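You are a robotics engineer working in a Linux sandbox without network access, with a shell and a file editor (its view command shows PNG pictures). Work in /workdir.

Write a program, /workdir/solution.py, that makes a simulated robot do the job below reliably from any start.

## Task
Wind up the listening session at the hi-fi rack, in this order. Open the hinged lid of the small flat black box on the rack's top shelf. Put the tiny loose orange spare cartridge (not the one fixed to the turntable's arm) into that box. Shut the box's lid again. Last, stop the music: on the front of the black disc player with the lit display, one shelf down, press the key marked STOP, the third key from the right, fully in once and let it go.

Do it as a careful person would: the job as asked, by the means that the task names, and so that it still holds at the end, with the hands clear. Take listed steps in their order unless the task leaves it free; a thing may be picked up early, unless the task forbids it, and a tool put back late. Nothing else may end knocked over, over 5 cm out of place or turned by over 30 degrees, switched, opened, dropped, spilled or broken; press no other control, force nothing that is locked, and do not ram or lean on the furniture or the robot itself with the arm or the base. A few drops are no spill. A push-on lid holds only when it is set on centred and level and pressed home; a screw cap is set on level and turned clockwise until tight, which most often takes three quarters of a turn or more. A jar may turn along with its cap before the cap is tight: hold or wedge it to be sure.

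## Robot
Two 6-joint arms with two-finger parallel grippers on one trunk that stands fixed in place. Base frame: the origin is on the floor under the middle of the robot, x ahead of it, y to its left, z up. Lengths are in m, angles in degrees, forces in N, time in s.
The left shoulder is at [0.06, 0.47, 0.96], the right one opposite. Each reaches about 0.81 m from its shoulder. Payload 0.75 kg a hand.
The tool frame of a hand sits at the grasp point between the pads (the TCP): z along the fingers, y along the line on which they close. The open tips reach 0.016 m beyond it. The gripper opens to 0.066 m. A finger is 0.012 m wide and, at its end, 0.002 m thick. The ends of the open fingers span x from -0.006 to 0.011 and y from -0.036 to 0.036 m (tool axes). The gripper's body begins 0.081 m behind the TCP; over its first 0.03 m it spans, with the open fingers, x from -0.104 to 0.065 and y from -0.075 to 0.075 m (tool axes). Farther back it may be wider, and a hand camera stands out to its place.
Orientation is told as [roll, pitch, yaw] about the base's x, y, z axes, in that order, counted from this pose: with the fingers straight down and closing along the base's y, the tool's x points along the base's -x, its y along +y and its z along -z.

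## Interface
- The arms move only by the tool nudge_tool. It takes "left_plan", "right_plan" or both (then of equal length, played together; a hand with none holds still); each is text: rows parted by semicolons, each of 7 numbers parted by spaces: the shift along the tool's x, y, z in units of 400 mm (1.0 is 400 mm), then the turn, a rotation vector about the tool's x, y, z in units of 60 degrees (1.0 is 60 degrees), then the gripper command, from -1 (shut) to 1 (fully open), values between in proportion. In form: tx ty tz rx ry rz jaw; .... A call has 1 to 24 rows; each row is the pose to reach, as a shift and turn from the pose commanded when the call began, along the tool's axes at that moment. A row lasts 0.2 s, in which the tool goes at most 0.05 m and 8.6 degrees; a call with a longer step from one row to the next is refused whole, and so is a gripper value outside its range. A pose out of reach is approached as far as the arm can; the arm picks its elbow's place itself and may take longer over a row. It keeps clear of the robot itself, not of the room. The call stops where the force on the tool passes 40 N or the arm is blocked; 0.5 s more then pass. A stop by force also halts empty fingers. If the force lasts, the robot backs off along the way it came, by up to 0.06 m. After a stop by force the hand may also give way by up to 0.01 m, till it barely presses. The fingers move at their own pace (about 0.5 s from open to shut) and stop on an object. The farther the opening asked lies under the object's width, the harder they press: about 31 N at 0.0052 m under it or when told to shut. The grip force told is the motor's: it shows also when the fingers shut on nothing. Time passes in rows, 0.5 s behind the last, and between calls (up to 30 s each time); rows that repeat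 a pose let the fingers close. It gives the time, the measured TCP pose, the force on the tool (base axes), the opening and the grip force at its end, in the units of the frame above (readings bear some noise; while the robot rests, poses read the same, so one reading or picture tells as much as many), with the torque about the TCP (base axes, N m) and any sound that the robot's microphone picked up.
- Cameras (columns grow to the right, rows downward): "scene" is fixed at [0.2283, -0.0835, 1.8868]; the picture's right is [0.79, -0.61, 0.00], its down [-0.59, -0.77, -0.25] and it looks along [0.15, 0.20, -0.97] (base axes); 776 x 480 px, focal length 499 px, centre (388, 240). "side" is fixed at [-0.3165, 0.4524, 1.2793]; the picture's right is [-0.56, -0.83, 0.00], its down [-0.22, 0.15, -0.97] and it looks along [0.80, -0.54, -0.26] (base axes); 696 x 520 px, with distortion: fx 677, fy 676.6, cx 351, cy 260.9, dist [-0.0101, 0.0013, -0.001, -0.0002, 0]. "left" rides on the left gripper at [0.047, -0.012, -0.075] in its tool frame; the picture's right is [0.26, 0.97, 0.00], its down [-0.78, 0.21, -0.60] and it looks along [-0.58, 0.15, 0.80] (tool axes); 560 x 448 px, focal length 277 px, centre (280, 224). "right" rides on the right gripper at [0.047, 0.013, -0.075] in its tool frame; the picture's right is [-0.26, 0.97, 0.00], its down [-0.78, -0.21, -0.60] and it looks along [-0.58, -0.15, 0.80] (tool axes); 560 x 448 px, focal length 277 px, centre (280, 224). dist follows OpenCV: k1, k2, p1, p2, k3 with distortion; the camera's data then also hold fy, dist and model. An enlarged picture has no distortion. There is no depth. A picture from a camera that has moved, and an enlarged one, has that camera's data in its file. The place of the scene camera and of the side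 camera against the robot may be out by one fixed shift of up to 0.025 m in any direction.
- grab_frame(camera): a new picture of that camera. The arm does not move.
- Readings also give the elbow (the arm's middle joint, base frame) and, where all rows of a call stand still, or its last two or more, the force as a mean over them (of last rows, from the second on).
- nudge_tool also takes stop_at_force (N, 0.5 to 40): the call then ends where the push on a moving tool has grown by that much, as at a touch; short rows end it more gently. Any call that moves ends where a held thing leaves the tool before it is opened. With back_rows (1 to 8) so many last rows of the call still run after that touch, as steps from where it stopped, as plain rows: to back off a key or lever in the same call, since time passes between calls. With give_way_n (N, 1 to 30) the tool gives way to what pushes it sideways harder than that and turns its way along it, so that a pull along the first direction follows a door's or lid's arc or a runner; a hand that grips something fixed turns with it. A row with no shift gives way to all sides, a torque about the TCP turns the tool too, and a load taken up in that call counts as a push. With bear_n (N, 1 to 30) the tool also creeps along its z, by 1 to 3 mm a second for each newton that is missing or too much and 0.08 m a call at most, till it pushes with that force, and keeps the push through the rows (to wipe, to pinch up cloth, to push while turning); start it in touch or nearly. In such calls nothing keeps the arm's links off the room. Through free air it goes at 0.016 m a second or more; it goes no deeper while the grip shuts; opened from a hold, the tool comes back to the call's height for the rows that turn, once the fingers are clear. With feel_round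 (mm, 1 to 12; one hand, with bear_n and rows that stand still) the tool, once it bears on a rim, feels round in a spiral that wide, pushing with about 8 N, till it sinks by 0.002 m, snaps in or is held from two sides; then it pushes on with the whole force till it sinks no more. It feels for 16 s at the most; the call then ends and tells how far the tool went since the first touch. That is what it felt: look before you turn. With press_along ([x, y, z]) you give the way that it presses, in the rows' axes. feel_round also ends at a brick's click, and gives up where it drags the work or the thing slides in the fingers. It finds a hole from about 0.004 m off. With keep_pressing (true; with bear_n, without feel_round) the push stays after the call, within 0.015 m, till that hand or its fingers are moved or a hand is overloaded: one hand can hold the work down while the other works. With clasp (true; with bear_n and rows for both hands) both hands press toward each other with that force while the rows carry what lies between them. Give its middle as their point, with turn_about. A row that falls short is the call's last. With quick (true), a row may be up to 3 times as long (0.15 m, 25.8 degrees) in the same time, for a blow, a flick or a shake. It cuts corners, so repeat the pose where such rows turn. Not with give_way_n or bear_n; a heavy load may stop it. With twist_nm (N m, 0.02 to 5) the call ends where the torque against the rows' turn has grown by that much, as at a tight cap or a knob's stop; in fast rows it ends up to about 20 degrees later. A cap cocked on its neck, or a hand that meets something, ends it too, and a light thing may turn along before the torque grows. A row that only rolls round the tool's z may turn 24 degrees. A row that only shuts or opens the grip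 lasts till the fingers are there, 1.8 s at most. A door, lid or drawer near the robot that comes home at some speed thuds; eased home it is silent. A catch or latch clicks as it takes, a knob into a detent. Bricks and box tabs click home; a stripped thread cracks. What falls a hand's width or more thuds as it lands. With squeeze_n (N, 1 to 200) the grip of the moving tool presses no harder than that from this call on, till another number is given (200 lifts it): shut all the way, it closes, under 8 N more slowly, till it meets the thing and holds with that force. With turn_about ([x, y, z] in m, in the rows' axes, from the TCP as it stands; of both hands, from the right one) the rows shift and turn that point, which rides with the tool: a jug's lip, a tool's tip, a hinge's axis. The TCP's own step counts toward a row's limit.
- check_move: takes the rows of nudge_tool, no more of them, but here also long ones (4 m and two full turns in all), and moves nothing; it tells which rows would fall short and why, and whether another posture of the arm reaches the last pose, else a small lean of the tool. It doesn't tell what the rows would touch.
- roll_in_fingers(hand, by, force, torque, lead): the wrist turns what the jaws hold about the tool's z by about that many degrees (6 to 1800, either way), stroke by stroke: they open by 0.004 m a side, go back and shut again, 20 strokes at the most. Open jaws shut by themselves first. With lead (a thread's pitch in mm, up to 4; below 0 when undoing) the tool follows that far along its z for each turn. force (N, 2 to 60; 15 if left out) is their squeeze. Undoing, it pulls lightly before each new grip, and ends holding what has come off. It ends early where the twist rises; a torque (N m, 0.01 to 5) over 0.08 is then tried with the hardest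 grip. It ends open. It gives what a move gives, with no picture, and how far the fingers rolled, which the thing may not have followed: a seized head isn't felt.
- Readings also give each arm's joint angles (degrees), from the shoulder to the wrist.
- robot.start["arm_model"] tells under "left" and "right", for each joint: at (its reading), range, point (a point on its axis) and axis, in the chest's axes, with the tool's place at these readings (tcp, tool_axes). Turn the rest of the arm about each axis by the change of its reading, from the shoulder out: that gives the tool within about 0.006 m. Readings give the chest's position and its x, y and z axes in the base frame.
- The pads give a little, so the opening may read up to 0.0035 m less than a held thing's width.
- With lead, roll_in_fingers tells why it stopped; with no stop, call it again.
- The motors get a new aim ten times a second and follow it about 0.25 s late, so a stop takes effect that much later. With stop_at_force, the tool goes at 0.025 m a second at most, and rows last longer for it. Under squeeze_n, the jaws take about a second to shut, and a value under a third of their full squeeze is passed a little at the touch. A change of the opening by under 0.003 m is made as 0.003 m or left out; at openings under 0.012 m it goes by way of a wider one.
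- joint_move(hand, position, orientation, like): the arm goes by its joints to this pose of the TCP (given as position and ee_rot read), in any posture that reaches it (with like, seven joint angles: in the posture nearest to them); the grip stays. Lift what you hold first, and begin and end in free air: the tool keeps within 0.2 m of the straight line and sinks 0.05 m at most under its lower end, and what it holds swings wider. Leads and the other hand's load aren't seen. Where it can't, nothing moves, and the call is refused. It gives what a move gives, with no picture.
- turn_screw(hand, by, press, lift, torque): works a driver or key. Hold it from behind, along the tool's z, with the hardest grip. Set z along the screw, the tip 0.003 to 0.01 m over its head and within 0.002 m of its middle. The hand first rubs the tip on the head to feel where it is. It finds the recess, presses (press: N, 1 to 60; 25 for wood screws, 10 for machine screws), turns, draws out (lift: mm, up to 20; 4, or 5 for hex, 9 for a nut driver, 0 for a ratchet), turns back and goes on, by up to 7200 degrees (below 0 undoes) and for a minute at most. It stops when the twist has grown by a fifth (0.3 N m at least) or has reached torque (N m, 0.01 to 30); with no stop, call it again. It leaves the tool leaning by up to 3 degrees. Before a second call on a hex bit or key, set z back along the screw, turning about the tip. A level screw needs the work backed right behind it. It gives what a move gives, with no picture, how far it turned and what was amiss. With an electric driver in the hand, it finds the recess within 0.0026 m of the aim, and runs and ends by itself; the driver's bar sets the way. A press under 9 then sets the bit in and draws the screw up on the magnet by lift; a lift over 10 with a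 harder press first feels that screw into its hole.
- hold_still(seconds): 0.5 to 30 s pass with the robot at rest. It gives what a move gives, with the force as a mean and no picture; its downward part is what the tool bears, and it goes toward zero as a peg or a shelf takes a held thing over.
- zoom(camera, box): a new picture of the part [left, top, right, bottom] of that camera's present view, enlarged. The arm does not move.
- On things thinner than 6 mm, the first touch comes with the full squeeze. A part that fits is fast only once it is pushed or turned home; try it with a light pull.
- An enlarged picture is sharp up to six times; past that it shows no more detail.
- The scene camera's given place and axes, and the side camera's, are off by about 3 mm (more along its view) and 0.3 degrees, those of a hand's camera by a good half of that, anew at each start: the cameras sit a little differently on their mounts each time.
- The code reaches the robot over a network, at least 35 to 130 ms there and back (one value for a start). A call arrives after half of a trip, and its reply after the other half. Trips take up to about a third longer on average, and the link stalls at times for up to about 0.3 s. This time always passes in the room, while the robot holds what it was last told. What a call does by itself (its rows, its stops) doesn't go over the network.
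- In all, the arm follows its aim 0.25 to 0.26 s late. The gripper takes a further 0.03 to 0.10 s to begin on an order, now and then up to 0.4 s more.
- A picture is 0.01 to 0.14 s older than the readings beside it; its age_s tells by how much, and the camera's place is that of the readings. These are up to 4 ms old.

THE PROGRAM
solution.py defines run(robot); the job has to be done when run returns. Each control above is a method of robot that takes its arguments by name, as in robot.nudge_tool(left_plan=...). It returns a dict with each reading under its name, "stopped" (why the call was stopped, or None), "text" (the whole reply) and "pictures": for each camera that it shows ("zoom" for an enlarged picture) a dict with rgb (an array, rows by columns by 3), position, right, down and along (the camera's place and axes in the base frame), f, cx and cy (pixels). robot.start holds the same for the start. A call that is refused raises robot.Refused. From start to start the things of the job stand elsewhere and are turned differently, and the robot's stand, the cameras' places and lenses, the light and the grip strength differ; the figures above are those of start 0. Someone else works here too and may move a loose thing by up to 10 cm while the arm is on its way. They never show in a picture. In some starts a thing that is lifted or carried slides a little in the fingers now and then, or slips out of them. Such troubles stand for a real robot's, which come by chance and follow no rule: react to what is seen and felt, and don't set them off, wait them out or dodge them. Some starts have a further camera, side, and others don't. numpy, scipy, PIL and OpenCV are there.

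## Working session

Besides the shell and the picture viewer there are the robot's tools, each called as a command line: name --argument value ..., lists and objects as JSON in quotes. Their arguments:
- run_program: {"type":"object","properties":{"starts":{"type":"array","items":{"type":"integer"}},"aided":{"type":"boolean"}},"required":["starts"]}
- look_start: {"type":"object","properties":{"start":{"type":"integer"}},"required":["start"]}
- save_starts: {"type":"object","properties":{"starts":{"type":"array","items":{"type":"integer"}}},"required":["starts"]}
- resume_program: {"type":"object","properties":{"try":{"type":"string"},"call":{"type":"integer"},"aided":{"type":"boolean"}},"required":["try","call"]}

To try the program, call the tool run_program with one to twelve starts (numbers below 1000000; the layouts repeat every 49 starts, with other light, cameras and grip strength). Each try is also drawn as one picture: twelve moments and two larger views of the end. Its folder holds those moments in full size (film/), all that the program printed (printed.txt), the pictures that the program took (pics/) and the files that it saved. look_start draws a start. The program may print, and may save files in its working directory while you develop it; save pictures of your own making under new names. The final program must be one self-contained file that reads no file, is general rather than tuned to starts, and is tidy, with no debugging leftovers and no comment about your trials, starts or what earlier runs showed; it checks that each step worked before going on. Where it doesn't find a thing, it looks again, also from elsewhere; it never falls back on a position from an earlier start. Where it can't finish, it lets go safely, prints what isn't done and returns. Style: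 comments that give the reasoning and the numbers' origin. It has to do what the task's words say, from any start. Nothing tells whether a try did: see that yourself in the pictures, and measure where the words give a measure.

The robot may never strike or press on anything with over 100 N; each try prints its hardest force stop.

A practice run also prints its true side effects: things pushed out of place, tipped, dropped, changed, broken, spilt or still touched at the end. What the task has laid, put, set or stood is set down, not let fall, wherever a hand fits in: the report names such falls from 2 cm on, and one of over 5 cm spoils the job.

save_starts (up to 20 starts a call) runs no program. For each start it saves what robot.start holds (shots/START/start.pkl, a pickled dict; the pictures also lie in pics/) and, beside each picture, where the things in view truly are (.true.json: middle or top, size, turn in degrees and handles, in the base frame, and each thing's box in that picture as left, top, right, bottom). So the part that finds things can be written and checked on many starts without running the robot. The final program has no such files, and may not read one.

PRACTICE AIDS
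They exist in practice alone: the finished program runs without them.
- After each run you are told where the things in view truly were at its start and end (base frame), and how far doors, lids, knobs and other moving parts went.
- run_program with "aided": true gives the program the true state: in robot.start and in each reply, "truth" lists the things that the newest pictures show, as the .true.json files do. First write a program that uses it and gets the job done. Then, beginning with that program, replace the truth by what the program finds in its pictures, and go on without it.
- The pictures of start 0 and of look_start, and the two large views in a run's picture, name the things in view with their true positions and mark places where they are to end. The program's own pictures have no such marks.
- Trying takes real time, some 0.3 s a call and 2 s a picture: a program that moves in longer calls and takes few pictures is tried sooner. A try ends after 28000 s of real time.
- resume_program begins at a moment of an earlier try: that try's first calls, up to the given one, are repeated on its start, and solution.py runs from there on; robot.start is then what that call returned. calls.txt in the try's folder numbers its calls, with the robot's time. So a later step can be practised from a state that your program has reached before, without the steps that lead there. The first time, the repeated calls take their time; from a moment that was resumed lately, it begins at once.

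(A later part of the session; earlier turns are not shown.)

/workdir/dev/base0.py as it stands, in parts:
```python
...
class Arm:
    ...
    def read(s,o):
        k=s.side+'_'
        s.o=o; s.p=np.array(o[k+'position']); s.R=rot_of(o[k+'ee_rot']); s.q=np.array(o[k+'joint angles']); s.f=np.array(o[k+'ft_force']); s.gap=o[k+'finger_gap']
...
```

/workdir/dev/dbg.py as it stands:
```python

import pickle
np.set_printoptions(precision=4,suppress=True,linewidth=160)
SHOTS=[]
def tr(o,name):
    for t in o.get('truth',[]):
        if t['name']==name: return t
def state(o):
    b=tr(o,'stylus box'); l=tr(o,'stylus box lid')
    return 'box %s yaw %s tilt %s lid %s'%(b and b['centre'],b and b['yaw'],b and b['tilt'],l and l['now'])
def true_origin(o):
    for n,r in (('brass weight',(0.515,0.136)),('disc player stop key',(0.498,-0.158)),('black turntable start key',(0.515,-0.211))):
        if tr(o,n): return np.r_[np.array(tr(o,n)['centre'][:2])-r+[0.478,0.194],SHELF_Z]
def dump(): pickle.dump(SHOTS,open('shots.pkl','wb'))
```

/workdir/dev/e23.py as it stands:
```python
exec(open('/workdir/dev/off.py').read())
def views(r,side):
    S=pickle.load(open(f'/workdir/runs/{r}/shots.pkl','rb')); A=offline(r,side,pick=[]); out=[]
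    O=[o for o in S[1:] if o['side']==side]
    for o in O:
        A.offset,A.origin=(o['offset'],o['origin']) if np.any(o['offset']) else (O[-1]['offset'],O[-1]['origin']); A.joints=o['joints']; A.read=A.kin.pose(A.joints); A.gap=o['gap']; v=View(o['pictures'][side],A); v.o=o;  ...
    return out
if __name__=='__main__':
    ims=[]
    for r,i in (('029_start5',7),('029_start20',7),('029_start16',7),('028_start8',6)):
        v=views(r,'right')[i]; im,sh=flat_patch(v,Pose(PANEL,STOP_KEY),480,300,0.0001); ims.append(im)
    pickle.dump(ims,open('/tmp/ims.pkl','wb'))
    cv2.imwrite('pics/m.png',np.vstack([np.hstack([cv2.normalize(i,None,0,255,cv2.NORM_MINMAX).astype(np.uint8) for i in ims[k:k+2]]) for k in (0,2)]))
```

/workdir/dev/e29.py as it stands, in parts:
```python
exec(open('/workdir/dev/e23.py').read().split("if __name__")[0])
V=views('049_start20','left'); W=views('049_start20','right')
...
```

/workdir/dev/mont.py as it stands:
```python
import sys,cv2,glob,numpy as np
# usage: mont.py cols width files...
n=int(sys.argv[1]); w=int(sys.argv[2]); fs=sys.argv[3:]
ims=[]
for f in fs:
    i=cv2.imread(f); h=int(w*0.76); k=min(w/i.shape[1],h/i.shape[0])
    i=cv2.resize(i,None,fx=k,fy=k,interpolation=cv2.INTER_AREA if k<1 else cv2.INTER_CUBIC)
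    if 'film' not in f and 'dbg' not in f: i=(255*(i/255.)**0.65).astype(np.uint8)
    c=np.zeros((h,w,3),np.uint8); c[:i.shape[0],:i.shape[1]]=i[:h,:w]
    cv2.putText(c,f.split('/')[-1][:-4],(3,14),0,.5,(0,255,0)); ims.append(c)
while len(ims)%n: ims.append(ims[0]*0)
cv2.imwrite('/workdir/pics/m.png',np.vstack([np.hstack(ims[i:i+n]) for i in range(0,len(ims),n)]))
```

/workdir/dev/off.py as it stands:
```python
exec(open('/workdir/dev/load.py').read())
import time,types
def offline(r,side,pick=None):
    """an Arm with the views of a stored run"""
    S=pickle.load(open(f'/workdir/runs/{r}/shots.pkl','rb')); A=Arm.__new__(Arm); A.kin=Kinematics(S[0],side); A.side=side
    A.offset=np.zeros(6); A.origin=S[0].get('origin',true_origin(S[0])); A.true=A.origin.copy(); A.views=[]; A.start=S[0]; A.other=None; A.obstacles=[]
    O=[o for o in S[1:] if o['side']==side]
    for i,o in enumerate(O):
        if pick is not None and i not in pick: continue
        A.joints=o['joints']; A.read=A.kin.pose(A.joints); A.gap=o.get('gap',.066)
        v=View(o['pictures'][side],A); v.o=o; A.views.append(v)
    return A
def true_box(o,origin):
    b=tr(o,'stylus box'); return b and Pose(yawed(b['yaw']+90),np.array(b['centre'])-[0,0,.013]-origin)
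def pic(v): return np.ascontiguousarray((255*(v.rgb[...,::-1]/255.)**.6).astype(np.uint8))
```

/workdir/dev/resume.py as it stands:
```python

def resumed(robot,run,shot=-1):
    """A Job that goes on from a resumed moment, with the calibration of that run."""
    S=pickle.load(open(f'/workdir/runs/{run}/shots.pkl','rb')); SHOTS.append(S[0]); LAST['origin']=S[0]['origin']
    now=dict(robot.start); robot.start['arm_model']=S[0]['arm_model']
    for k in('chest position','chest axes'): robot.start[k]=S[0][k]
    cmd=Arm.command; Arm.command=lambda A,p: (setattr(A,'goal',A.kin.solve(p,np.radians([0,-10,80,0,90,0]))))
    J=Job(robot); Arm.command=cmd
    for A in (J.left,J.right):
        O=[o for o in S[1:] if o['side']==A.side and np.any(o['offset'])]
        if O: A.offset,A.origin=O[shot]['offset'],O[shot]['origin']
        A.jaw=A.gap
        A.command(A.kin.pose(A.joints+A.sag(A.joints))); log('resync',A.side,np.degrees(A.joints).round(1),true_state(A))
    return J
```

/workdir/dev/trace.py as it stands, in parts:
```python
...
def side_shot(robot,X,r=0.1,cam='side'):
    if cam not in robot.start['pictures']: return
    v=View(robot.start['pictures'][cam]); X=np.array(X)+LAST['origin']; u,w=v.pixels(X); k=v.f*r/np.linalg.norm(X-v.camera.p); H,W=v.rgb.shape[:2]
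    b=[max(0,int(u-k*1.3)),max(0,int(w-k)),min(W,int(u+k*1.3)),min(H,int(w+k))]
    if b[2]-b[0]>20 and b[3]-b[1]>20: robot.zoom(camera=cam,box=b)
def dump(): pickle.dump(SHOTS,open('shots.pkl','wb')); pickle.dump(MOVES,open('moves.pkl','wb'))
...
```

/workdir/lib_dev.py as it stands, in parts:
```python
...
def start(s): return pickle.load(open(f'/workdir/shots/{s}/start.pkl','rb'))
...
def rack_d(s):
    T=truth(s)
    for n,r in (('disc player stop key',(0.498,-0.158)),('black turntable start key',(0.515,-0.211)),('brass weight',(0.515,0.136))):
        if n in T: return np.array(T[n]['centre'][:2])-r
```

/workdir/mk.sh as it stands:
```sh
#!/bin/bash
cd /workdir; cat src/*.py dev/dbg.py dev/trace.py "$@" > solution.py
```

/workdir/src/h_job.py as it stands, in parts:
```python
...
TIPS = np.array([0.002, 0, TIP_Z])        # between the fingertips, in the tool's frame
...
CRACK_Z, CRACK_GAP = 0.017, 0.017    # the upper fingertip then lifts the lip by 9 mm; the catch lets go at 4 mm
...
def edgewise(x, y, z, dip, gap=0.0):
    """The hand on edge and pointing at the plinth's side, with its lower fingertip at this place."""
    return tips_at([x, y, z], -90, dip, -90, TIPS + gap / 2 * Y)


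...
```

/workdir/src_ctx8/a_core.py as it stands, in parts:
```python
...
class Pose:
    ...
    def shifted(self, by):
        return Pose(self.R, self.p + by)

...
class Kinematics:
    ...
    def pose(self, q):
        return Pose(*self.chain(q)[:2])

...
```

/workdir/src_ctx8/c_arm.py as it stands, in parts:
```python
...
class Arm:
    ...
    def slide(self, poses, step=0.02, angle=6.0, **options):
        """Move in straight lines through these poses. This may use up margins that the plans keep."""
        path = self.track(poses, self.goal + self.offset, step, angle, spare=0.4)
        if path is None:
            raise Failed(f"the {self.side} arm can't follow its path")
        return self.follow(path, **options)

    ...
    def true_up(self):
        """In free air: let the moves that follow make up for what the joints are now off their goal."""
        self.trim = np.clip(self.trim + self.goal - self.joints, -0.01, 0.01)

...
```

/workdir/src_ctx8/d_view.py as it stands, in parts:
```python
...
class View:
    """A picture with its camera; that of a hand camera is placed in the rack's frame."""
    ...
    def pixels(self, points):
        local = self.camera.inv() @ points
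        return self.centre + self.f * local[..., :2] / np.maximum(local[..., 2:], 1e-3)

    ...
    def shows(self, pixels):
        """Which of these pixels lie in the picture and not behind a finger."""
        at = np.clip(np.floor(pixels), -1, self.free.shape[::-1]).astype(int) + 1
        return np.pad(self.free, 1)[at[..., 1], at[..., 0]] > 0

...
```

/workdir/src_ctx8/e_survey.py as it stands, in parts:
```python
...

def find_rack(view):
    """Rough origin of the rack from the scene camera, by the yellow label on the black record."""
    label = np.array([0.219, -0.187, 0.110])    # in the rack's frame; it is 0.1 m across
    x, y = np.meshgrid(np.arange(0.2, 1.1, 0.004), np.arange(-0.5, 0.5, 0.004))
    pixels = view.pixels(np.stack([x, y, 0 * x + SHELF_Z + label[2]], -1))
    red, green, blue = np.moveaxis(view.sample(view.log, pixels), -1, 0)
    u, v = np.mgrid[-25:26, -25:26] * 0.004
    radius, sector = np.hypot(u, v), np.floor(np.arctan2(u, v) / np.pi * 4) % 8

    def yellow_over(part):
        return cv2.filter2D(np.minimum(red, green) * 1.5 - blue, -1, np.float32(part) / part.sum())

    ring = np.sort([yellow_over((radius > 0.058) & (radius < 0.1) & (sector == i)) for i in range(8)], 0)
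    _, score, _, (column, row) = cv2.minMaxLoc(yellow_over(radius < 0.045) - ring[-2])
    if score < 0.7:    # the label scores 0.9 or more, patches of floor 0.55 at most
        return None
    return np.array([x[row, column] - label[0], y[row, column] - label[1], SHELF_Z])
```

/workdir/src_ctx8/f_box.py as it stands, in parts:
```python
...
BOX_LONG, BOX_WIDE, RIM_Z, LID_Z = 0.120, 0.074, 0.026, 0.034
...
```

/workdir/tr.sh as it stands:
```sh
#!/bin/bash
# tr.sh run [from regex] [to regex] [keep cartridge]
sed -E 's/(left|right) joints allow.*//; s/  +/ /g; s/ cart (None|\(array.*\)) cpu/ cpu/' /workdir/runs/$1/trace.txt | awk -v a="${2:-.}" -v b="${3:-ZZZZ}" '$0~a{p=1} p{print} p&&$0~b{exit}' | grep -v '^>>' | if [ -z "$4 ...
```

```bash
cd /workdir; ./sm.sh 050; ./tr.sh 050_start14 'crack_lid' | head -90; grep CAL runs/050_start14/trace.txt; cd runs/050_start15/pics; ls *.png; python3 ../../../dev/mont.py 2 776 0*_scene.png
```

```text
== 050_start11 [ 7.5  5.  -4. ] Done.
seek_box h(69,57,-6) h(4,86,-34) h(51,87,-58) h(60,64,-96) crack 120/4.8 get_under+ raise(65,67,90) pick+ carry lower(65,67,26) press(67,66,0) h(67,66,-90) h(5,77,-43) h(52,75,-10) h(75,54,-9) press_key+
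== 050_start12 [ 1.   2.5 -6. ] Done.
seek_box h(24,64,4) h(47,91,-13) h(5,83,-38) h(52,80,-68) h(57,63,-93) crack 119/-0.0 get_under- get_under- h(59,60,-90) crack 119/-0.0 get_under- get_under+ raise(62,67,90) pick+ carry lower(64,66,27) press(66,65,0) h(66,65,-89) h(5,73,-44) h(50,74,-8) h(31,60,7) press_key+
== 050_start14 [-4.5  1.5 -1.5] Stopped, as the lid doesn't open. Not done: open the lid; put the cartridge into the box; shut the l
seek_box h(13,65,-7) h(45,90,-24) h(3,88,-49) h(51,74,-96) crack 117/-0.0 get_under- get_under- h(56,61,-90) crack 117/-0.0 get_under- get_under- h(59,60,-90) crack 117/-0.0 get_under- get_under- h(61,61,-90) crack 117/-0.0 get_under- get_under- h(62,61,-90) h(49,66,-90) crack 117/-0.0 get_under- get_under- h(50,60,-90) crack 117/-0.0 get_under- get_under-
== 050_start15  Stopped, as the rack isn't seen. Not done: look round; open the lid; put the cartridge into the box;

== 050_start17 [-13.   -1.5   0.5] Done.
seek_box h(33,62,-6) h(-4,87,-34) h(45,86,-68) h(50,69,-95) crack 118/4.7 get_under+ raise(56,67,90) pick+ carry lower(56,67,26) press(59,64,0) h(59,64,-89) h(-2,73,-38) h(29,62,-2) press_key+
== 050_start19 [-3.  -2.5 -0.5] Done.
seek_box h(2,51,0) h(45,85,-23) h(1,82,-56) h(54,66,-95) crack 121/3.7 get_under- get_under+ raise(61,67,90) pick- pick- pick+ carry lower(62,67,25) press(63,64,0) h(63,64,-90) h(1,77,-39) h(46,77,-2) h(6,53,-2) press_key+
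== 050_start20 [-0.5  5.  -5. ] Done.
seek_box h(53,56,173) h(6,69,-143) h(55,67,-103) h(57,61,-88) crack 118/3.4 get_under+ raise(56,67,90) pick+ carry lower(56,67,26) press(58,66,0) h(58,66,-90) h(0,76,-129) h(51,85,-152) h(62,59,-175) h(60,53,177) press_key+
== 050_start23 [9.  1.5 0. ] Done.
seek_box h(-6,58,-174) h(48,75,-134) h(1,76,-86) h(55,63,-93) crack 121/5.0 get_under+ raise(58,67,90) pick+ carry lower(60,66,26) press(62,64,0) h(62,64,-89) h(3,81,-131) h(49,90,-153) h(-8,65,-167) press_key+
crack_lid:1000 l n22 t118 tip 50 167 19 h-90 d-3 g0 f -14 -3 6 | box 51 74 13 y-96 t0 lid -0.0 
crack_lid:1001 l n4 t120 tip 50 146 16 h-90 d-3 g0 f 12 3 -8 | box 51 74 13 y-96 t0 lid -0.0 
crack_lid:1005 l n9 t122 tip 52 119 12 h-89 d-3 g0 f 13 9 -10 | box 57 60 13 y-90 t0 lid -0.0 
crack_lid:1005 l n2 t123 tip 52 118 12 h-88 d-3 g0 f 13 13 -10 | box 57 60 13 y-90 t0 lid -0.0 
crack_lid:1005 l n2 t124 tip 52 118 12 h-88 d-3 g0 f 10 16 -10 | box 57 60 13 y-90 t1 lid -0.0 
crack_lid:1005 l n2 t125 tip 52 118 12 h-88 d-3 g0 f 12 20 -10 | box 58 60 13 y-90 t1 lid -0.0 
crack_lid:1005 l n2 t126 tip 53 118 12 h-87 d-3 g0 f 10 24 -10 | box 58 60 14 y-90 t1 lid -0.0 
crack_lid:1005 l n2 t127 tip 53 118 12 h-87 d-3 g0 f 10 26 -11 | box 58 60 14 y-90 t1 lid -0.0 
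crack_lid:1013 l n4 t129 tip 54 118 18 h-86 d-3 g15 f 14 24 -14 | box 59 59 15 y-90 t2 lid 0.0 
crack_lid:1014 l n8 t131 tip 51 139 28 h-90 d-3 g16 f -14 -3 7 | box 55 60 13 y-90 t0 lid -0.0 
<< crack_lid 0.11790477073229544 box [51. 74. -0.] -96 lid 0 cpu 0.3
get_under:1023 l n4 t132 tip 50 133 18 h-90 d-1 g0 f 3 1 4 | box 55 60 13 y-90 t0 lid -0.0 
get_under:1024 l n7 t135 tip 52 118 14 h-89 d-1 g0 f 12 13 -8 | box 57 60 13 y-90 t0 lid -0.0 
get_under:1025 l n4 t136 tip 53 119 18 h-88 d0 g16 f 15 11 -13 | box 57 60 17 y-90 t0 lid -0.0 
get_under:1026 l n8 t138 tip 54 123 20 h-88 d25 g16 f 3 9 -9 | box 57 60 16 y-90 t1 lid 0.0 
get_under:1029 l n8 t140 tip 51 146 28 h-90 d15 g12 f -16 -3 3 | box 56 60 13 y-90 t0 lid -0.0 
<< get_under_lid False box [51. 74. -0.] -96 lid 0 cpu 0.1
get_under:1023 l n6 t142 tip 51 134 20 h-89 d-1 g0 f -15 -2 5 | box 56 60 13 y-90 t0 lid -0.0 
get_under:1024 l n7 t144 tip 53 118 17 h-89 d-2 g0 f 10 11 -5 | box 57 60 13 y-90 t0 lid -0.0 
get_under:1025 l n4 t146 tip 53 118 19 h-88 d0 g16 f 17 12 -11 | box 57 60 15 y-90 t0 lid 0.0 
get_under:1026 l n8 t148 tip 54 123 19 h-88 d25 g16 f 1 9 -8 | box 57 60 16 y-90 t0 lid 0.0 
get_under:1029 l n8 t150 tip 51 146 28 h-89 d15 g12 f -14 -3 4 | box 56 61 13 y-90 t0 lid -0.0 
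<< get_under_lid False box [51. 74. -0.] -96 lid 0 cpu 0.1
tour:897 l n33 t158 tip -49 79 158 h-19 d62 g65 f 1 0 -5 | box 56 61 13 y-90 t0 lid -0.0 
<< look_into_box box [55. 61. 0.] -90 lid 0 cpu 2.6
hover_ove:919 l n19 t165 tip 51 71 62 h-65 d65 g57 f -16 3 -3 | box 56 61 13 y-90 t0 lid -0.0 
<< hover_over_box box [56. 60. 0.] -89 lid 0 cpu 0.3
crack_lid:1000 l n25 t172 tip 55 154 16 h-89 d-3 g0 f 2 0 3 | box 56 61 13 y-90 t0 lid -0.0 
crack_lid:1001 l n4 t174 tip 55 132 15 h-89 d-3 g0 f 13 4 -8 | box 56 61 13 y-90 t0 lid -0.0 
crack_lid:1005 l n6 t176 tip 57 119 14 h-89 d-4 g0 f 13 9 -10 | box 57 60 13 y-90 t0 lid -0.0 
crack_lid:1005 l n2 t176 tip 58 118 14 h-88 d-4 g0 f 12 15 -10 | box 58 60 13 y-90 t1 lid -0.0 
crack_lid:1005 l n2 t178 tip 58 118 14 h-88 d-4 g0 f 12 18 -11 | box 58 60 14 y-90 t1 lid -0.0 
crack_lid:1005 l n2 t179 tip 58 118 14 h-87 d-4 g0 f 13 18 -9 | box 58 60 14 y-90 t1 lid -0.0 
crack_lid:1005 l n2 t180 tip 58 118 14 h-87 d-4 g0 f 12 24 -9 | box 58 60 14 y-90 t1 lid -0.0 
crack_lid:1005 l n2 t181 tip 58 118 14 h-86 d-4 g0 f 11 25 -10 | box 58 60 14 y-90 t1 lid -0.0 
crack_lid:1005 l n2 t182 tip 58 118 14 h-86 d-4 g0 f 9 29 -9 | box 58 59 14 y-90 t1 lid -0.0 
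crack_lid:1013 l n4 t183 tip 59 118 19 h-86 d-4 g13 f 15 25 -14 | box 59 59 15 y-90 t2 lid 0.1 
crack_lid:1014 l n8 t185 tip 56 138 29 h-90 d-3 g16 f -14 -3 6 | box 56 61 13 y-90 t0 lid -0.0 
<< crack_lid 0.11777127810973129 box [56. 60. 0.] -89 lid 0 cpu 0.3
get_under:1023 l n4 t187 tip 55 133 18 h-90 d-1 g0 f 3 0 3 | box 56 61 13 y-90 t0 lid -0.0 
get_under:1024 l n7 t189 tip 58 118 16 h-89 d-2 g0 f 13 13 -9 | box 58 60 13 y-90 t0 lid -0.0 
get_under:1025 l n4 t190 tip 58 118 20 h-88 d0 g16 f 15 12 -12 | box 59 60 17 y-90 t0 lid -0.0 
get_under:1026 l n8 t192 tip 60 123 20 h-88 d25 g15 f 0 9 -9 | box 59 60 17 y-90 t0 lid 0.0 
get_under:1029 l n8 t195 tip 57 145 29 h-90 d15 g12 f -14 -3 3 | box 58 61 13 y-90 t0 lid -0.0 
<< get_under_lid False box [56. 60. 0.] -89 lid 0 cpu 0.1
get_under:1023 l n6 t197 tip 57 132 20 h-89 d-1 g0 f -10 -1 6 | box 58 61 13 y-90 t0 lid -0.0 
get_under:1024 l n7 t199 tip 58 118 18 h-89 d-2 g0 f 12 14 -6 | box 59 60 13 y-90 t0 lid -0.0 
get_under:1025 l n4 t200 tip 59 118 21 h-88 d0 g16 f 16 11 -12 | box 60 60 17 y-90 t0 lid 0.0 
get_under:1026 l n8 t202 tip 59 123 21 h-88 d25 g16 f 0 9 -9 | box 60 60 17 y-90 t0 lid 0.0 
get_under:1029 l n8 t205 tip 56 145 28 h-89 d15 g12 f -15 -3 4 | box 59 60 13 y-90 t0 lid -0.0 
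<< get_under_lid False box [56. 60. 0.] -89 lid 0 cpu 0.1
tour:897 l n22 t210 tip -44 79 157 h-19 d62 g65 f 14 -8 3 | box 59 60 13 y-90 t0 lid -0.0 
<< look_into_box box [58. 61. 0.] -90 lid 0 cpu 2.4
hover_ove:919 l n19 t217 tip 54 70 63 h-65 d65 g57 f -18 3 -3 | box 59 60 13 y-90 t0 lid -0.0 
<< hover_over_box box [58. 59. 0.] -90 lid 0 cpu 0.4
crack_lid:1000 l n20 t222 tip 59 153 18 h-90 d-3 g0 f 4 0 4 | box 59 60 13 y-90 t0 lid -0.0 
crack_lid:1001 l n4 t223 tip 59 131 13 h-89 d-3 g0 f 14 3 -9 | box 59 60 13 y-90 t0 lid -0.0 
crack_lid:1005 l n6 t225 tip 59 119 14 h-89 d-4 g0 f 9 10 -9 | box 60 60 13 y-90 t0 lid -0.0 
crack_lid:1005 l n2 t226 tip 59 118 14 h-89 d-4 g0 f 13 13 -11 | box 61 60 13 y-90 t1 lid -0.0 
crack_lid:1005 l n2 t227 tip 60 118 15 h-88 d-4 g0 f 12 16 -11 | box 61 60 13 y-90 t1 lid -0.0 
crack_lid:1005 l n2 t228 tip 60 118 15 h-88 d-4 g0 f 11 20 -10 | box 61 60 14 y-90 t1 lid -0.0 
crack_lid:1005 l n2 t229 tip 60 118 14 h-87 d-4 g0 f 11 23 -10 | box 61 60 14 y-90 t1 lid -0.0 
crack_lid:1005 l n2 t230 tip 61 118 14 h-87 d-4 g0 f 10 26 -10 | box 62 60 14 y-90 t1 lid -0.0 
crack_lid:1005 l n2 t232 tip 61 118 14 h-86 d-4 g0 f 10 29 -10 | box 62 59 14 y-90 t1 lid -0.0 
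crack_lid:1005 l n2 t232 tip 61 118 14 h-86 d-4 g0 f 10 31 -10 | box 62 59 14 y-90 t1 lid -0.0 
crack_lid:1013 l n4 t234 tip 62 118 19 h-86 d-4 g12 f 13 28 -14 | box 63 59 14 y-90 t2 lid 0.1 
crack_lid:1014 l n9 t236 tip 58 138 30 h-90 d-4 g16 f -15 -4 6 | box 59 61 13 y-90 t0 lid -0.0 
<< crack_lid 0.11777978648975308 box [58. 59. 0.] -90 lid 0 cpu 0.3
get_under:1023 l n4 t238 tip 57 133 21 h-89 d-2 g0 f 2 1 4 | box 59 61 13 y-90 t0 lid -0.0 
get_under:1024 l n7 t240 tip 60 118 18 h-89 d-2 g0 f 12 13 -7 | box 60 60 13 y-90 t0 lid -0.0 
get_under:1025 l n4 t241 tip 60 119 20 h-88 d0 g16 f 14 10 -12 | box 61 60 17 y-90 t0 lid 0.0 
get_under:1026 l n8 t244 tip 61 123 22 h-88 d25 g15 f 3 10 -9 | box 61 60 17 y-90 t0 lid 0.0 
get_under:1029 l n8 t246 tip 57 146 30 h-90 d14 g12 f -16 -3 4 | box 60 60 13 y-90 t0 lid -0.0 
<< get_under_lid False box [58. 59. 0.] -90 lid 0 cpu 0.1
get_under:1023 l n6 t248 tip 57 133 21 h-89 d-2 g0 f -15 -1 6 | box 60 60 13 y-90 t0 lid -0.0 
get_under:1024 l n7 t250 tip 60 118 19 h-88 d-2 g0 f 11 12 -8 | box 61 60 13 y-90 t0 lid -0.0 
get_under:1025 l n4 t251 tip 60 118 21 h-88 d0 g16 f 18 12 -13 | box 62 60 17 y-90 t0 lid 0.0 
get_under:1026 l n8 t253 tip 61 123 22 h-88 d25 g16 f 6 9 -9 | box 62 60 17 y-90 t1 lid 0.0 
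get_under:1029 l n8 t256 tip 58 145 30 h-90 d14 g12 f -13 -2 3 | box 61 61 13 y-90 t0 lid -0.0 
<< get_under_lid False box [58. 59. 0.] -90 lid 0 cpu 0.1
tour:897 l n22 t261 tip -41 80 156 h-20 d62 g66 f 14 -7 4 | box 61 61 13 y-90 t0 lid -0.0 
<< look_into_box box [60. 61. 0.] -89 lid 0 cpu 2.3
hover_ove:919 l n19 t267 tip 56 70 63 h-65 d64 g58 f -17 3 -2 | box 61 61 13 y-90 t0 lid -0.0 
<< hover_over_box box [61. 61. 0.] -89 lid 0 cpu 0.4
crack_lid:1000 l n21 t273 tip 61 155 18 h-89 d-3 g0 f 2 0 4 | box 61 61 13 y-90 t0 lid -0.0 
crack_lid:1001 l n4 t274 tip 61 133 16 h-90 d-3 g0 f 12 3 -7 | box 61 61 13 y-90 t0 lid -0.0 
crack_lid:1005 l n6 t276 tip 62 118 12 h-89 d-3 g0 f 14 10 -10 | box 62 60 13 y-90 t0 lid -0.0 
crack_lid:1005 l n2 t277 tip 62 118 12 h-88 d-3 g0 f 13 14 -11 | box 63 60 13 y-90 t1 lid -0.0 
crack_lid:1005 l n2 t278 tip 62 118 12 h-88 d-3 g0 f 12 16 -12 | box 63 60 14 y-90 t1 lid -0.0 
crack_lid:1005 l n2 t279 tip 62 118 12 h-88 d-3 g0 f 12 20 -12 | box 63 60 14 y-90 t1 lid -0.0 
CAL left 7 [-0.06 -0.03 -0.03  0.13  1.55  1.56] [-4.5  1.5 -1.5] 1.8853317979100526
CAL right 6 [-0.11  0.17  0.17 -0.09  0.95  1.19] [-1.5 -2.5 -4. ] 0.3035187822599487
000_left.png
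000_right.png
000_scene.png
000_side.png
005_scene.png
009_scene.png
013_scene.png
```

View /workdir/pics/m.png

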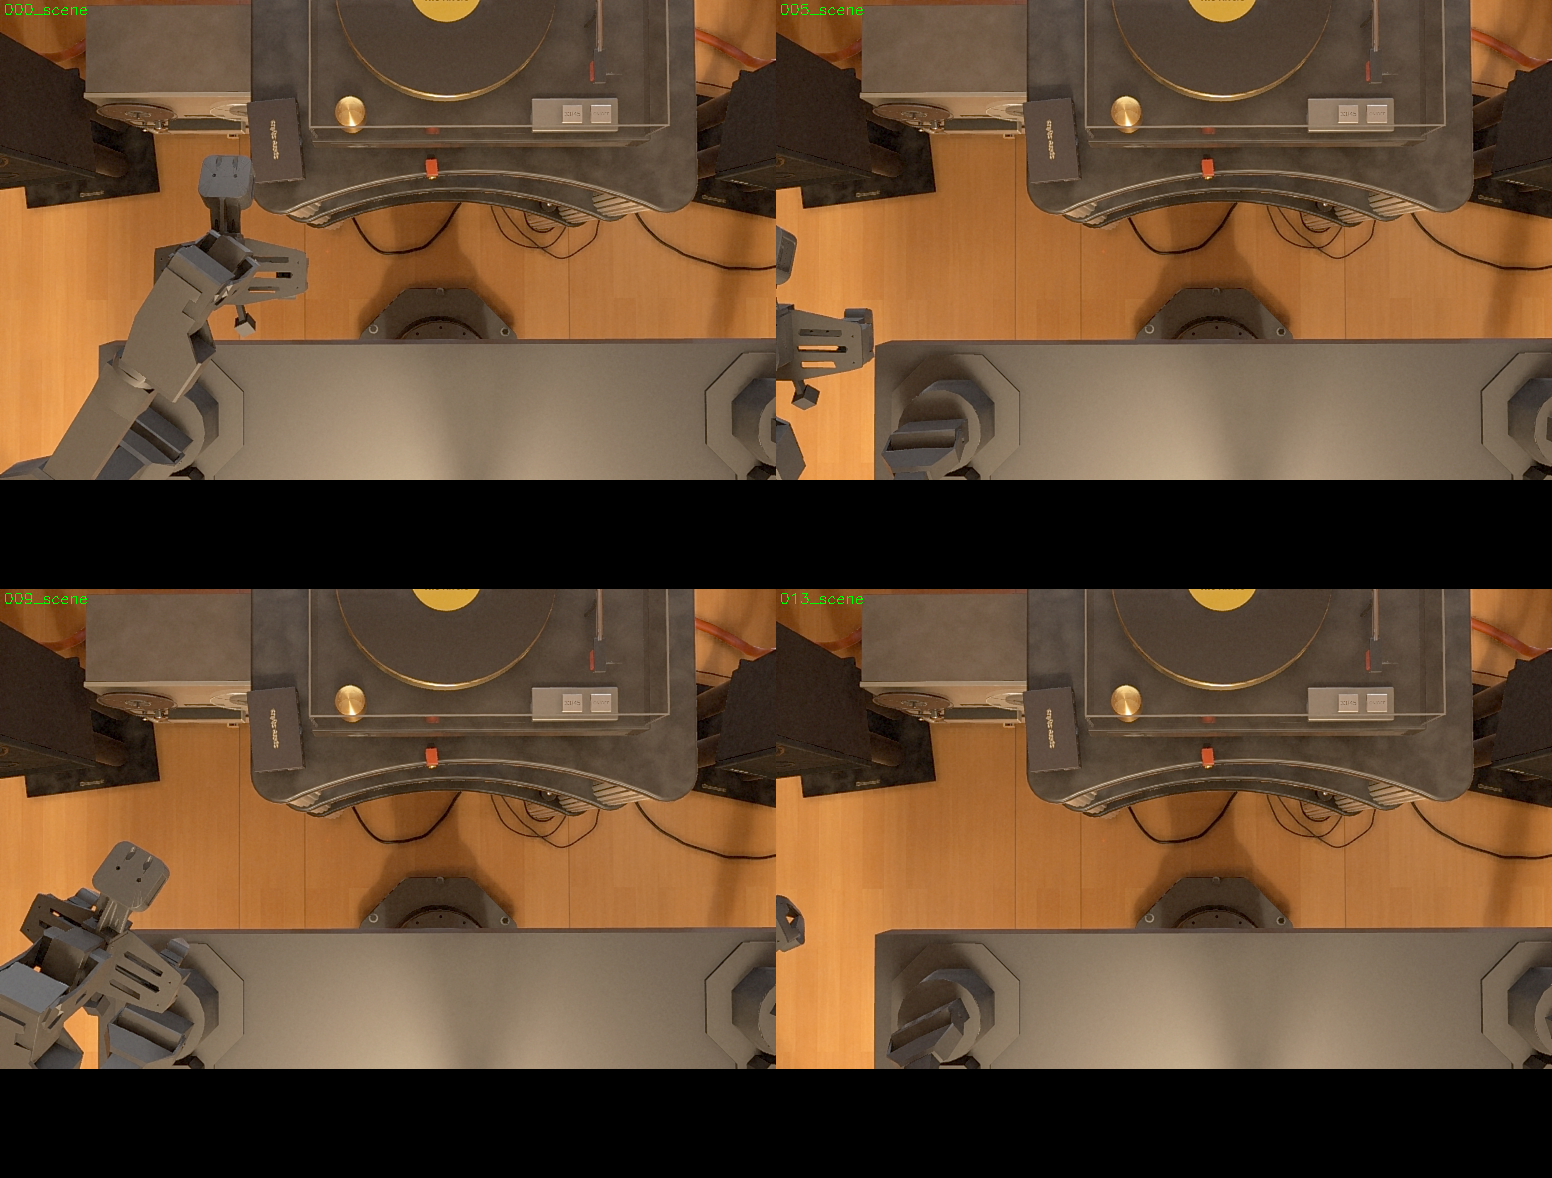

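```bash
cd /workdir; grep -n -E "t ?= ?1(1[0-9]|2[0-9]|3[0-2])|11[0-9]\.|12[0-9]\." runs/050_start14/calls.txt | cut -c1-150 | head -20; head -3 runs/050_start14/calls.txt | cut -c1-200; cat dev/p8.py
```

```text
59:59 112.8 s nudge_tool
60:60 113.0 s grab_frame
61:61 118.4 s nudge_tool
62:62 119.8 s nudge_tool
63:63 122.3 s nudge_tool
64:64 123.3 s nudge_tool
65:65 124.3 s nudge_tool
66:66 125.4 s nudge_tool
67:67 126.4 s nudge_tool
68:68 127.4 s nudge_tool
69:69 128.9 s nudge_tool
1 1.6 s joint_move
2 2.7 s joint_move
3 3.7 s nudge_tool

def trials(J,key0,ang,n,depth,rng,rise=0.25,pause=True):
    A=J.right; R=aim(*ang); h,d,r=ang; out=[]; ok=True; fs=[]; zs=[]
    A.slide([before_key(key0,0.02,R)],step=0.006,angle=4,jaw=0)
    for i in range(n):
        off=rng.uniform(-1,1,3)*[0,4,3]; key=key0+off*1e-3; A.trim=np.zeros(6)
        A.slide([before_key(key,0.017,R),before_key(key,0.009,R)],step=0.005); A.true_up(); h0=len(A.sounds)
        A.slide([before_key(key,0.001,R),before_key(key+rise*depth*Z,-depth,R)],step=0.004); tip=(A.pose@TIPS*1000).round(); k=tr(A.reply,'disc player stop key'); fs.append(A.force[0]); k=k['now']*1000 if k else -1
        A.slide([before_key(key+rise*depth*Z*(0.7 if pause else 0),0.005,R)],step=0.004); zs.append(tip[2]-key[2]*1000); c=len(A.sounds)-h0
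        st=(A.pose@TIPS)[0]>0.0155
        out.append('%.1f'%k+('' if c==1 else 'c%d'%c))
        if st:
            out[-1]+='S(%d,%d)'%(tip[1],tip[2])
            for name,a in MOVES_:
                try:
                    A.slide([before_key(key,0.004,aim(*a))],step=0.004,angle=4)
                    A.slide([before_key(key,0.006,aim(*a))],step=0.004)
                except Failed: continue
                if (A.pose@TIPS)[0]<0.015: out[-1]+=name; break
            else: out[-1]+='never'; ok=False; break
    print(ang,depth,'f %.0f z %.1f+-%.1f'%(np.mean(fs),np.mean(zs),np.std(zs)),*out); return ok
MOVES_=(('h-35',(-35,55,-90)),('h-45',(-45,55,-90)),('d66',(0,66,-90)))
def run(robot):
    try:
        J=resumed(robot,'038_start5'); rng=np.random.default_rng(1); key0=np.array([0.018,-0.3532,-0.184])
        for depth,rise,pause in ((.011,.7,True),(.011,1.0,True),(.014,1.0,True),(.014,1.0,False)):
            print(rise,pause,end=' ')
            if not trials(J,key0,(0,55,-90),20,depth,rng,rise,pause): break
    finally: dump()
```

```bash
cd /workdir; cat > dev/p9.py <<'E'
def st(A,tag=''):
    b=tr(A.reply,'stylus box'); l=tr(A.reply,'stylus box lid'); O=LAST['origin']
    print(tag,'tip',((A.pose@TIPS)*1000).round(1),'gap %.1f'%(A.gap*1000),'grip',A.reply['left_grip_force'],'f',A.force,'box',((np.array(b['centre'])-O)*1000).round(1),b['tilt'],'lid',((np.array(l['centre'])-O)*1000).round(1),l['now'],A.sounds)
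def push(J,x,z,dip,force):
    arm=J.left
    arm.slide([edgewise(x, .145, z, dip)], step=0.008,jaw=0); arm.slide([edgewise(x, .132, z, dip)], step=0.008); arm.true_up(); drift=0
    for y in BOX_LONG - np.arange(0.010, 0.045, 0.004):
        if arm.slide([edgewise(x - drift, y, z, dip)], step=0.005): break
        tip = arm.pose @ TIPS
        if arm.force[1] > force or np.linalg.norm(arm.force) > 36: break
        drift += 0.6 * (tip[0] - x)
    st(arm,'pushed'); return x-drift,y
def run(robot):
    try:
        J=resumed(robot,'050_start14'); A=J.left; print({k:v for k,v in tr(A.reply,'stylus box').items()})
        x,y=push(J,.051,CRACK_Z,-4,28)
        for g in (.012,.017,.021,.025,.029,.033):
            A.slide([edgewise(x,y,CRACK_Z,-4,min(g,A.gap+.005))],step=.004,jaw=g); st(A,'%d'%(g*1000)); side_shot(robot,[.05,.09,.02],.07)
            if tr(A.reply,'stylus box lid')['now']>2: break
    finally: dump()
E
./mk.sh dev/resume.py dev/p9.py
```

```text
(no output)
```

resume_program --try "050_start14" --call 61 --aided true

```text
start 14: the program ran to its end; ended at 133 s after 13 calls; force stops 0; side effects: stylus box was pushed out of place; stylus box is still touched; stylus box lid is still touched; picture: runs/051_start14/film.png
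truly, at the start (base frame, m): stylus box lid middle [0.49, 0.259, 0.916], turned to -0.0 degrees (shut 0.0, open 105.0); spare cartridge middle [0.457, -0.08, 0.893], turned -90.0 degrees; stylus box middle [0.491, 0.259, 0.899], turned -97.0 degrees; disc player stop key middle [0.498, -0.158, 0.701], slid to -0.0 (shut 0.0, open 0.002); brass weight middle [0.515, 0.136, 0.986], turned -90.0 degrees; black turntable start key middle [0.515, -0.211, 0.98], slid to -0.0 (shut 0.0, open 0.002); black turntable speed key middle [0.515, -0.171, 0.98], slid to -0.0 (shut 0.0, open 0.002); fir cone middle [0.551, -0.778, 0.967], turned -96.0 degrees
truly, at the end (base frame, m): stylus box lid middle [0.537, 0.255, 0.921], turned to 3.9 degrees (shut 0.0, open 105.0); spare cartridge middle [0.457, -0.08, 0.893], turned -90.0 degrees; stylus box middle [0.537, 0.254, 0.9], turned -180.0 degrees; disc player stop key middle [0.498, -0.158, 0.701], slid to -0.0 (shut 0.0, open 0.002); brass weight middle [0.515, 0.136, 0.986], turned -90.0 degrees; disc player power key middle [0.498, 0.135, 0.675], slid to -0.0 (shut 0.0, open 0.002); fir cone middle [0.54, 0.035, 0.791], turned -86.0 degrees; disc tray middle [0.591, 0.075, 0.726], slid to 0.0 (shut 0.0, open 0.15); black turntable platter middle [0.69, 0.004, 0.981], turned to 0.0 degrees (shut 0.0, open 360.0); record middle [0.69, 0.004, 0.995], turned -90.0 degrees; black turntable middle [0.677, -0.046, 0.952], turned -90.0 degrees; disc player open key middle [0.498, -0.03, 0.701], slid to -0.0 (shut 0.0, open 0.002); turntable lid middle [0.671, -0.046, 1.028], turned to -0.0 degrees (shut 0.0, open 75.0); black turntable start key middle [0.515, -0.211, 0.98], slid to -0.0 (shut 0.0, open 0.002)
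truly, parts that move: stylus box lid turns from 0 (shut) to 105 (open) degrees: -0 at the start, -0 to 3.9 on the way, 3.9 at the end; disc player stop key slides from 0 (shut) to 2 (open) mm: -0 at the start, -0 to -0 on the way, -0 at the end; black turntable start key slides from 0 (shut) to 2 (open) mm: -0 at the start, -0 to -0 on the way, -0 at the end; black turntable speed key slides from 0 (shut) to 2 (open) mm: -0 at the start, -0 to -0 on the way, -0 at the end; turntable lid turns from 0 (shut) to 75 (open) degrees: -0 at the start, -0 to -0 on the way, -0 at the end; black turntable platter turns from 0 (shut) to 360 (open) degrees: -0 at the start, -0 to -0 on the way, 0 at the end; disc tray slides from 0 (shut) to 150 (open) mm: 0 at the start, 0 to 0 on the way, 0 at the end; disc player open key slides from 0 (shut) to 2 (open) mm: -0 at the start, -0 to -0 on the way, -0 at the end
{'name': 'stylus box', 'centre': [0.529, 0.268, 0.899], 'size': [0.074, 0.12, 0.026], 'yaw': 174.0, 'tilt': 0, 'foot_top_z': [0.886, 0.912]}
pushed tip [ 53.4 118.   15.1] gap 0.0 grip 14.7 f [  9.8  28.5 -11.1] box [58. 60. 14.] 1 lid [58. 61. 30.] -0.0 []
12 tip [ 54.4 118.4  19.7] gap 10.9 grip 0.0 f [ 6.8 25.7 -9.5] box [58. 60. 14.] 1 lid [58. 61. 30.] 0.0 []
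17 tip [ 54.2 118.4  20. ] gap 11.7 grip 0.0 f [ 15.7  25.9 -15.7] box [58. 60. 14.] 1 lid [58. 61. 31.] 0.1 []
21 tip [ 54.6 118.9  23.5] gap 19.8 grip 0.2 f [  7.5  23.7 -10.3] box [59. 60. 14.] 1 lid [59. 61. 35.] 3.9 []
```

```bash
cd /workdir; ./tr.sh 050_start19 'look_into_box' 'carry' 1 | cut -c1-170; grep -E "<< (pick|plan_move|look_into)" runs/050_start19/trace.txt | cut -c1-170; ./tr.sh 050_start12 'crack_lid' 'raise_lid' | grep -E "crack_lid:101|get_under:102[56]|<<"
```

```text
tour:897 l n19 t162 tip -45 80 159 h-20 d62 g65 f 12 -8 6 | box 61 67 13 y-90 t0 lid 90.0 | c -26 -267 7 y176 t0 
<< look_into_box box [61. 66. -0.] -90 lid 91.0 cpu 2.8
<< open_lid box [61. 66. -0.] -90 lid 91.0 cpu 6.0
plan_move:1183 r n2 t166 tip -175 -671 302 h2 d78 g66 f 0 0 0 | box 61 67 13 y-90 t0 lid 90.0 | c -26 -267 7 y176 t0 
<< plan_move box [61. 66. -0.] -90 lid 91.0 cpu 0.1
pick:1229 l n22 t172 tip -43 -263 45 h-6 d45 g65 f -7 24 0 | box 61 67 13 y-90 t0 lid 90.0 | c -8 -324 7 y173 t0 
<< pick False box [61. 66. -0.] -90 lid 91.0 cpu 0.2
plan_move:1183 r n2 t173 tip -175 -671 302 h2 d78 g66 f 0 0 1 | box 61 67 13 y-90 t0 lid 90.0 | c -3 -338 7 y174 t0 
<< plan_move box [61. 66. -0.] -90 lid 91.0 cpu 0.3
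pick:1229 l n7 t175 tip -33 -323 42 h-10 d36 g65 f -7 32 0 | box 61 67 13 y-90 t0 lid 90.0 | c -3 -338 7 y174 t0 
<< pick False box [61. 66. -0.] -90 lid 91.0 cpu 0.1
plan_move:1183 r n2 t176 tip -175 -671 302 h2 d78 g66 f 0 0 0 | box 61 67 13 y-90 t0 lid 90.0 | c -3 -338 7 y174 t0 
<< plan_move box [61. 66. -0.] -90 lid 91.0 cpu 0.3
pick:1229 l n4 t179 tip -32 -326 30 h-17 d36 g65 f 9 -34 -2 | box 61 67 13 y-90 t0 lid 90.0 | c -3 -338 7 y174 t0 
pick:1236 l n4 t180 tip -23 -329 23 h-17 d20 g49 f 2 -5 4 | box 61 67 13 y-90 t0 lid 90.0 | c -3 -338 7 y174 t0 
pick:1238 l n6 t182 tip -5 -335 9 h-17 d19 g49 f -8 27 5 | box 61 67 13 y-90 t0 lid 90.0 | c -3 -338 7 y174 t0 
pick:1239 l n3 t183 tip -5 -336 8 h-17 d19 g23 f -4 16 3 | box 61 67 13 y-90 t0 lid 90.0 | c -3 -339 8 y175 t0 
<< pick True box [61. 66. -0.] -90 lid 91.0 cpu 0.2
<< look_into_box  box [61. 66. -0.] -90 lid 91.0 cart None cpu 2.8
<< plan_move  box [61. 66. -0.] -90 lid 91.0 cart (array([ -26., -264.,    8.]), 84) cpu 0.1
<< pick False box [61. 66. -0.] -90 lid 91.0 cart (array([  -5., -329.,    8.]), 87) cpu 0.2
<< plan_move  box [61. 66. -0.] -90 lid 91.0 cart (array([  -5., -329.,    8.]), 87) cpu 0.3
<< pick False box [61. 66. -0.] -90 lid 91.0 cart (array([  -3., -336.,    8.]), 88) cpu 0.1
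<< plan_move  box [61. 66. -0.] -90 lid 91.0 cart (array([  -3., -336.,    8.]), 88) cpu 0.3
<< pick True box [61. 66. -0.] -90 lid 91.0 cart (array([  -4., -335.,    8.]), 86) cpu 0.2
<< look_into_box  box [62. 66. -0.] -90 lid 90.0 cart (array([67., 78., 13.]), 160) cpu 3.4
<< look_into_box  box [63. 64.  0.] -90 lid 0 cart (array([67., 78., 13.]), 160) cpu 2.5
crack_lid:1013 l n4 t141 tip 57 121 20 h-86 d-4 g17 f 16 26 -13 | box 62 60 17 y-90 t0 lid 0.0 
crack_lid:1014 l n8 t144 tip 52 139 27 h-90 d-4 g17 f -14 -3 6 | box 57 61 13 y-90 t0 lid -0.0 
<< crack_lid 0.11998114122806681 box [52. 67. 0.] -93 lid 0 cpu 0.3
get_under:1025 l n4 t148 tip 55 121 20 h-88 d0 g17 f 19 11 -13 | box 58 60 17 y-90 t0 lid 0.0 
get_under:1026 l n8 t150 tip 55 126 21 h-89 d25 g16 f -1 9 -8 | box 58 60 17 y-90 t2 lid 0.0 
<< get_under_lid False box [52. 67. 0.] -93 lid 0 cpu 0.1
get_under:1025 l n4 t158 tip 55 121 19 h-89 d0 g16 f 15 11 -11 | box 59 60 17 y-90 t0 lid 0.0 
get_under:1026 l n8 t160 tip 56 125 21 h-89 d25 g16 f -1 9 -8 | box 60 60 18 y-90 t1 lid 0.0 
<< get_under_lid False box [52. 67. 0.] -93 lid 0 cpu 0.1
<< look_into_box box [55. 63. 0.] -90 lid 0 cpu 2.5
<< hover_over_box box [54. 64. 0.] -90 lid 0 cpu 0.4
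crack_lid:1013 l n4 t192 tip 58 121 21 h-86 d-3 g17 f 12 24 -14 | box 62 60 17 y-90 t0 lid 0.0 
crack_lid:1014 l n8 t195 tip 53 138 30 h-90 d-3 g17 f -15 -3 6 | box 58 61 13 y-90 t0 lid -0.0 
<< crack_lid 0.11996500547230594 box [54. 64. 0.] -90 lid 0 cpu 0.3
get_under:1025 l n4 t199 tip 57 121 27 h-88 d0 g17 f 16 11 -9 | box 60 60 14 y-90 t1 lid 4.5 
get_under:1026 l n8 t202 tip 57 127 25 h-88 d25 g16 f -1 11 -6 | box 61 60 14 y-90 t1 lid 2.6 
<< get_under_lid False box [54. 64. 0.] -90 lid 0 cpu 0.1
get_under:1025 l n4 t209 tip 56 120 23 h-89 d0 g17 f 17 11 -11 | box 63 59 15 y-90 t3 lid 4.2 
get_under:1026 l n8 t211 tip 55 119 27 h-89 d25 g17 f 4 5 -7 | box 62 61 13 y-90 t0 lid 9.2 
<< get_under_lid True box [54. 64. 0.] -90 lid 0 cpu 0.1
```

```bash
cd /workdir; cat lib_dev.py | head -30; cat > dev/e34.py <<'E'
exec(open('/workdir/dev/e23.py').read().split("if __name__")[0])
from lib_dev import start, rack_d
import os
src=open('src/e_survey.py').read(); src=src[src.index('def find_rack'):].replace("    if score < 0.7:","    view.score=score\n    if score < 0.0:"); exec(src)
out=[]
for n in range(30):
    v=View(start(n)['pictures']['scene']); o=find_rack(v); O=np.r_[rack_d(n)+[.478,.194],.886]; u=v.pixels(O+[0.219,-0.187,0.110]); out.append('%d:%.2f(%d,%d)m%d'%(n,v.score,*((o-O)[:2]*1000),min(u.min(),*(np.array(v.rgb.shape[1::-1])-u))))
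print(*out)
for r in sorted(os.listdir('runs')):
    if r[:3] not in ('049','050') or r=='050_start15': continue
    V=views(r,'left')[:5]+views(r,'right')[:2]; O=pickle.load(open(f'runs/{r}/shots.pkl','rb'))[0]['origin']; s=''
    for v in V:
        u=v.pixels([0.219,-0.187,0.110]); v.camera=v.camera.shifted(O); o=find_rack(v); s+=' %.2f(%d,%d)%s'%(v.score,*((o-O)[:2]*1000),'' if v.shows(u) else 'H')
    print(r,s)
E
python3 dev/e34.py
```

```text
import json, pickle, glob, numpy as np
def truth(s):
    T={}
    for f in glob.glob(f'/workdir/shots/{s}/pics/*.true.json'):
        for t in json.load(open(f))['things']:
            T.setdefault(t['name'],t)
    return T
def start(s): return pickle.load(open(f'/workdir/shots/{s}/start.pkl','rb'))
def proj(p,X):
    d=np.atleast_2d(np.array(X,float))-p['position']; z=d@p['along']
    return np.stack([p['cx']+p['f']*(d@p['right'])/z, p['cy']+p['f']*(d@p['down'])/z],-1)
def back(p,uv,z=None,axis=2):
    uv=np.atleast_2d(np.array(uv,float))
    d=np.outer((uv[:,0]-p['cx'])/p['f'],p['right'])+np.outer((uv[:,1]-p['cy'])/p['f'],p['down'])+np.array(p['along'])
    t=(z-p['position'][axis])/d[:,axis]
    return np.array(p['position'])+d*t[:,None]
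def corners(t):
    a=np.radians(t['yaw']); R=np.array([[np.cos(a),-np.sin(a),0],[np.sin(a),np.cos(a),0],[0,0,1]])
    s=np.array([[i,j,k] for i in(-.5,.5) for j in (-.5,.5) for k in (-.5,.5)])*t['size']
    return s@R.T+t['centre']
def loadpic(path):
    import cv2
    p={k:(np.array(v) if isinstance(v,list) else v) for k,v in json.load(open(path.replace('.png','.json'))).items()}
    p['rgb']=cv2.imread(path)[...,::-1].copy(); return p
def rack_d(s):
    T=truth(s)
    for n,r in (('disc player stop key',(0.498,-0.158)),('black turntable start key',(0.515,-0.211)),('brass weight',(0.515,0.136))):
        if n in T: return np.array(T[n]['centre'][:2])-r
0:1.21(-12,1)m177 1:1.00(19,3)m183 2:0.92(-4,-18)m149 3:1.01(-4,3)m105 4:1.16(11,0)m158 5:1.26(-2,7)m104 6:0.93(13,7)m105 7:0.94(0,-2)m164 8:1.29(-8,9)m131 9:1.13(1,15)m152 10:1.32(-4,5)m173 11:1.39(0,-2)m101 12:1.41(7,-14)m223 13:1.09(-2,7)m121 14:1.01(3,-10)m106 15:0.65(7,-12)m-15 16:1.07(5,-4)m72 17:1.25(11,3)m127 18:0.54(-347,291)m108 19:1.34(-6,-6)m88 20:1.16(-4,-10)m118 21:1.24(9,0)m110 22:1.30(1,-2)m139 23:1.08(-6,0)m134 24:1.09(-10,-4)m141 25:1.06(1,-4)m68 26:1.35(-6,7)m197 27:1.35(9,-2)m117 28:1.42(-12,-8)m127 29:1.28(5,-4)m212
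049_start16  0.45(349,-264)H 0.43(-62,-528) 0.30(-198,131) 0.20(-10,115)H 0.42(-10,-8) 0.33(-182,-408)H 0.21(-190,-172)
049_start20  1.08(-392,385)H 0.32(-396,-86) 0.45(-204,125) 0.14(-192,333)H 0.45(-176,137) 0.45(-132,-498)H 0.24(503,-286)
049_start22  0.34(-210,133)H 0.28(-142,-471) 0.29(-194,137) 0.37(-342,325)H 0.41(-166,129) 0.30(-206,-366)H 0.24(-222,-178)
049_start4  0.21(-180,403)H 0.21(203,255) 0.24(-192,131) 0.34(-4,-276)H 0.49(-4,-12) 0.33(-220,-372)H 0.24(-200,-176)
049_start5  0.50(-343,307)H 0.34(-343,-96) 0.27(-198,143) 0.23(-326,359)H 0.39(-30,19) 0.31(-202,-376)H 0.31(-343,59)
049_start8  0.37(-184,117)H 0.21(395,305) 0.43(-192,109) 0.31(-364,341)H 0.42(-16,-10) 0.32(-192,-374)H 0.24(-192,-178)
050_start11  0.30(-204,141)H 0.37(-92,-507) 0.36(-192,125) 0.21(-8,125)H 0.43(-16,-6) 0.39(-200,-394)H 0.29(-348,45)
050_start12  0.32(-180,133)H 0.26(239,-507) 0.38(-188,117) 0.27(-344,301)H 0.44(-16,1) 0.34(-340,-246)H 0.24(-192,-178)
050_start14  0.32(-208,133)H 0.43(-96,-507) 0.29(-188,137) 0.30(-360,301)H 0.46(-16,-2) 0.41(-192,-398)H 0.26(-212,-174)
050_start17  0.34(-168,99)H 0.26(-68,-448) 0.18(-320,347)H 0.27(-356,307)H 0.58(3,-16) 0.41(-224,-392)H 0.26(-220,-180)
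050_start19  0.22(-214,121)H 0.21(-418,-378) 0.31(-198,133) 0.31(-346,313)H 0.46(-2,-18) 0.35(-202,-406)H 0.25(-218,-182)
050_start20  0.98(-392,385)H 0.33(-380,-58) 0.44(-204,125) 0.13(-192,333)H 0.49(-388,253) 0.45(-136,-494)H 0.25(-388,185)
050_start23  0.29(-178,135)H 0.20(429,315) 0.55(-198,99) 0.29(181,539)H 0.42(-170,123) 0.31(-190,-372)H 0.32(-354,35)
```

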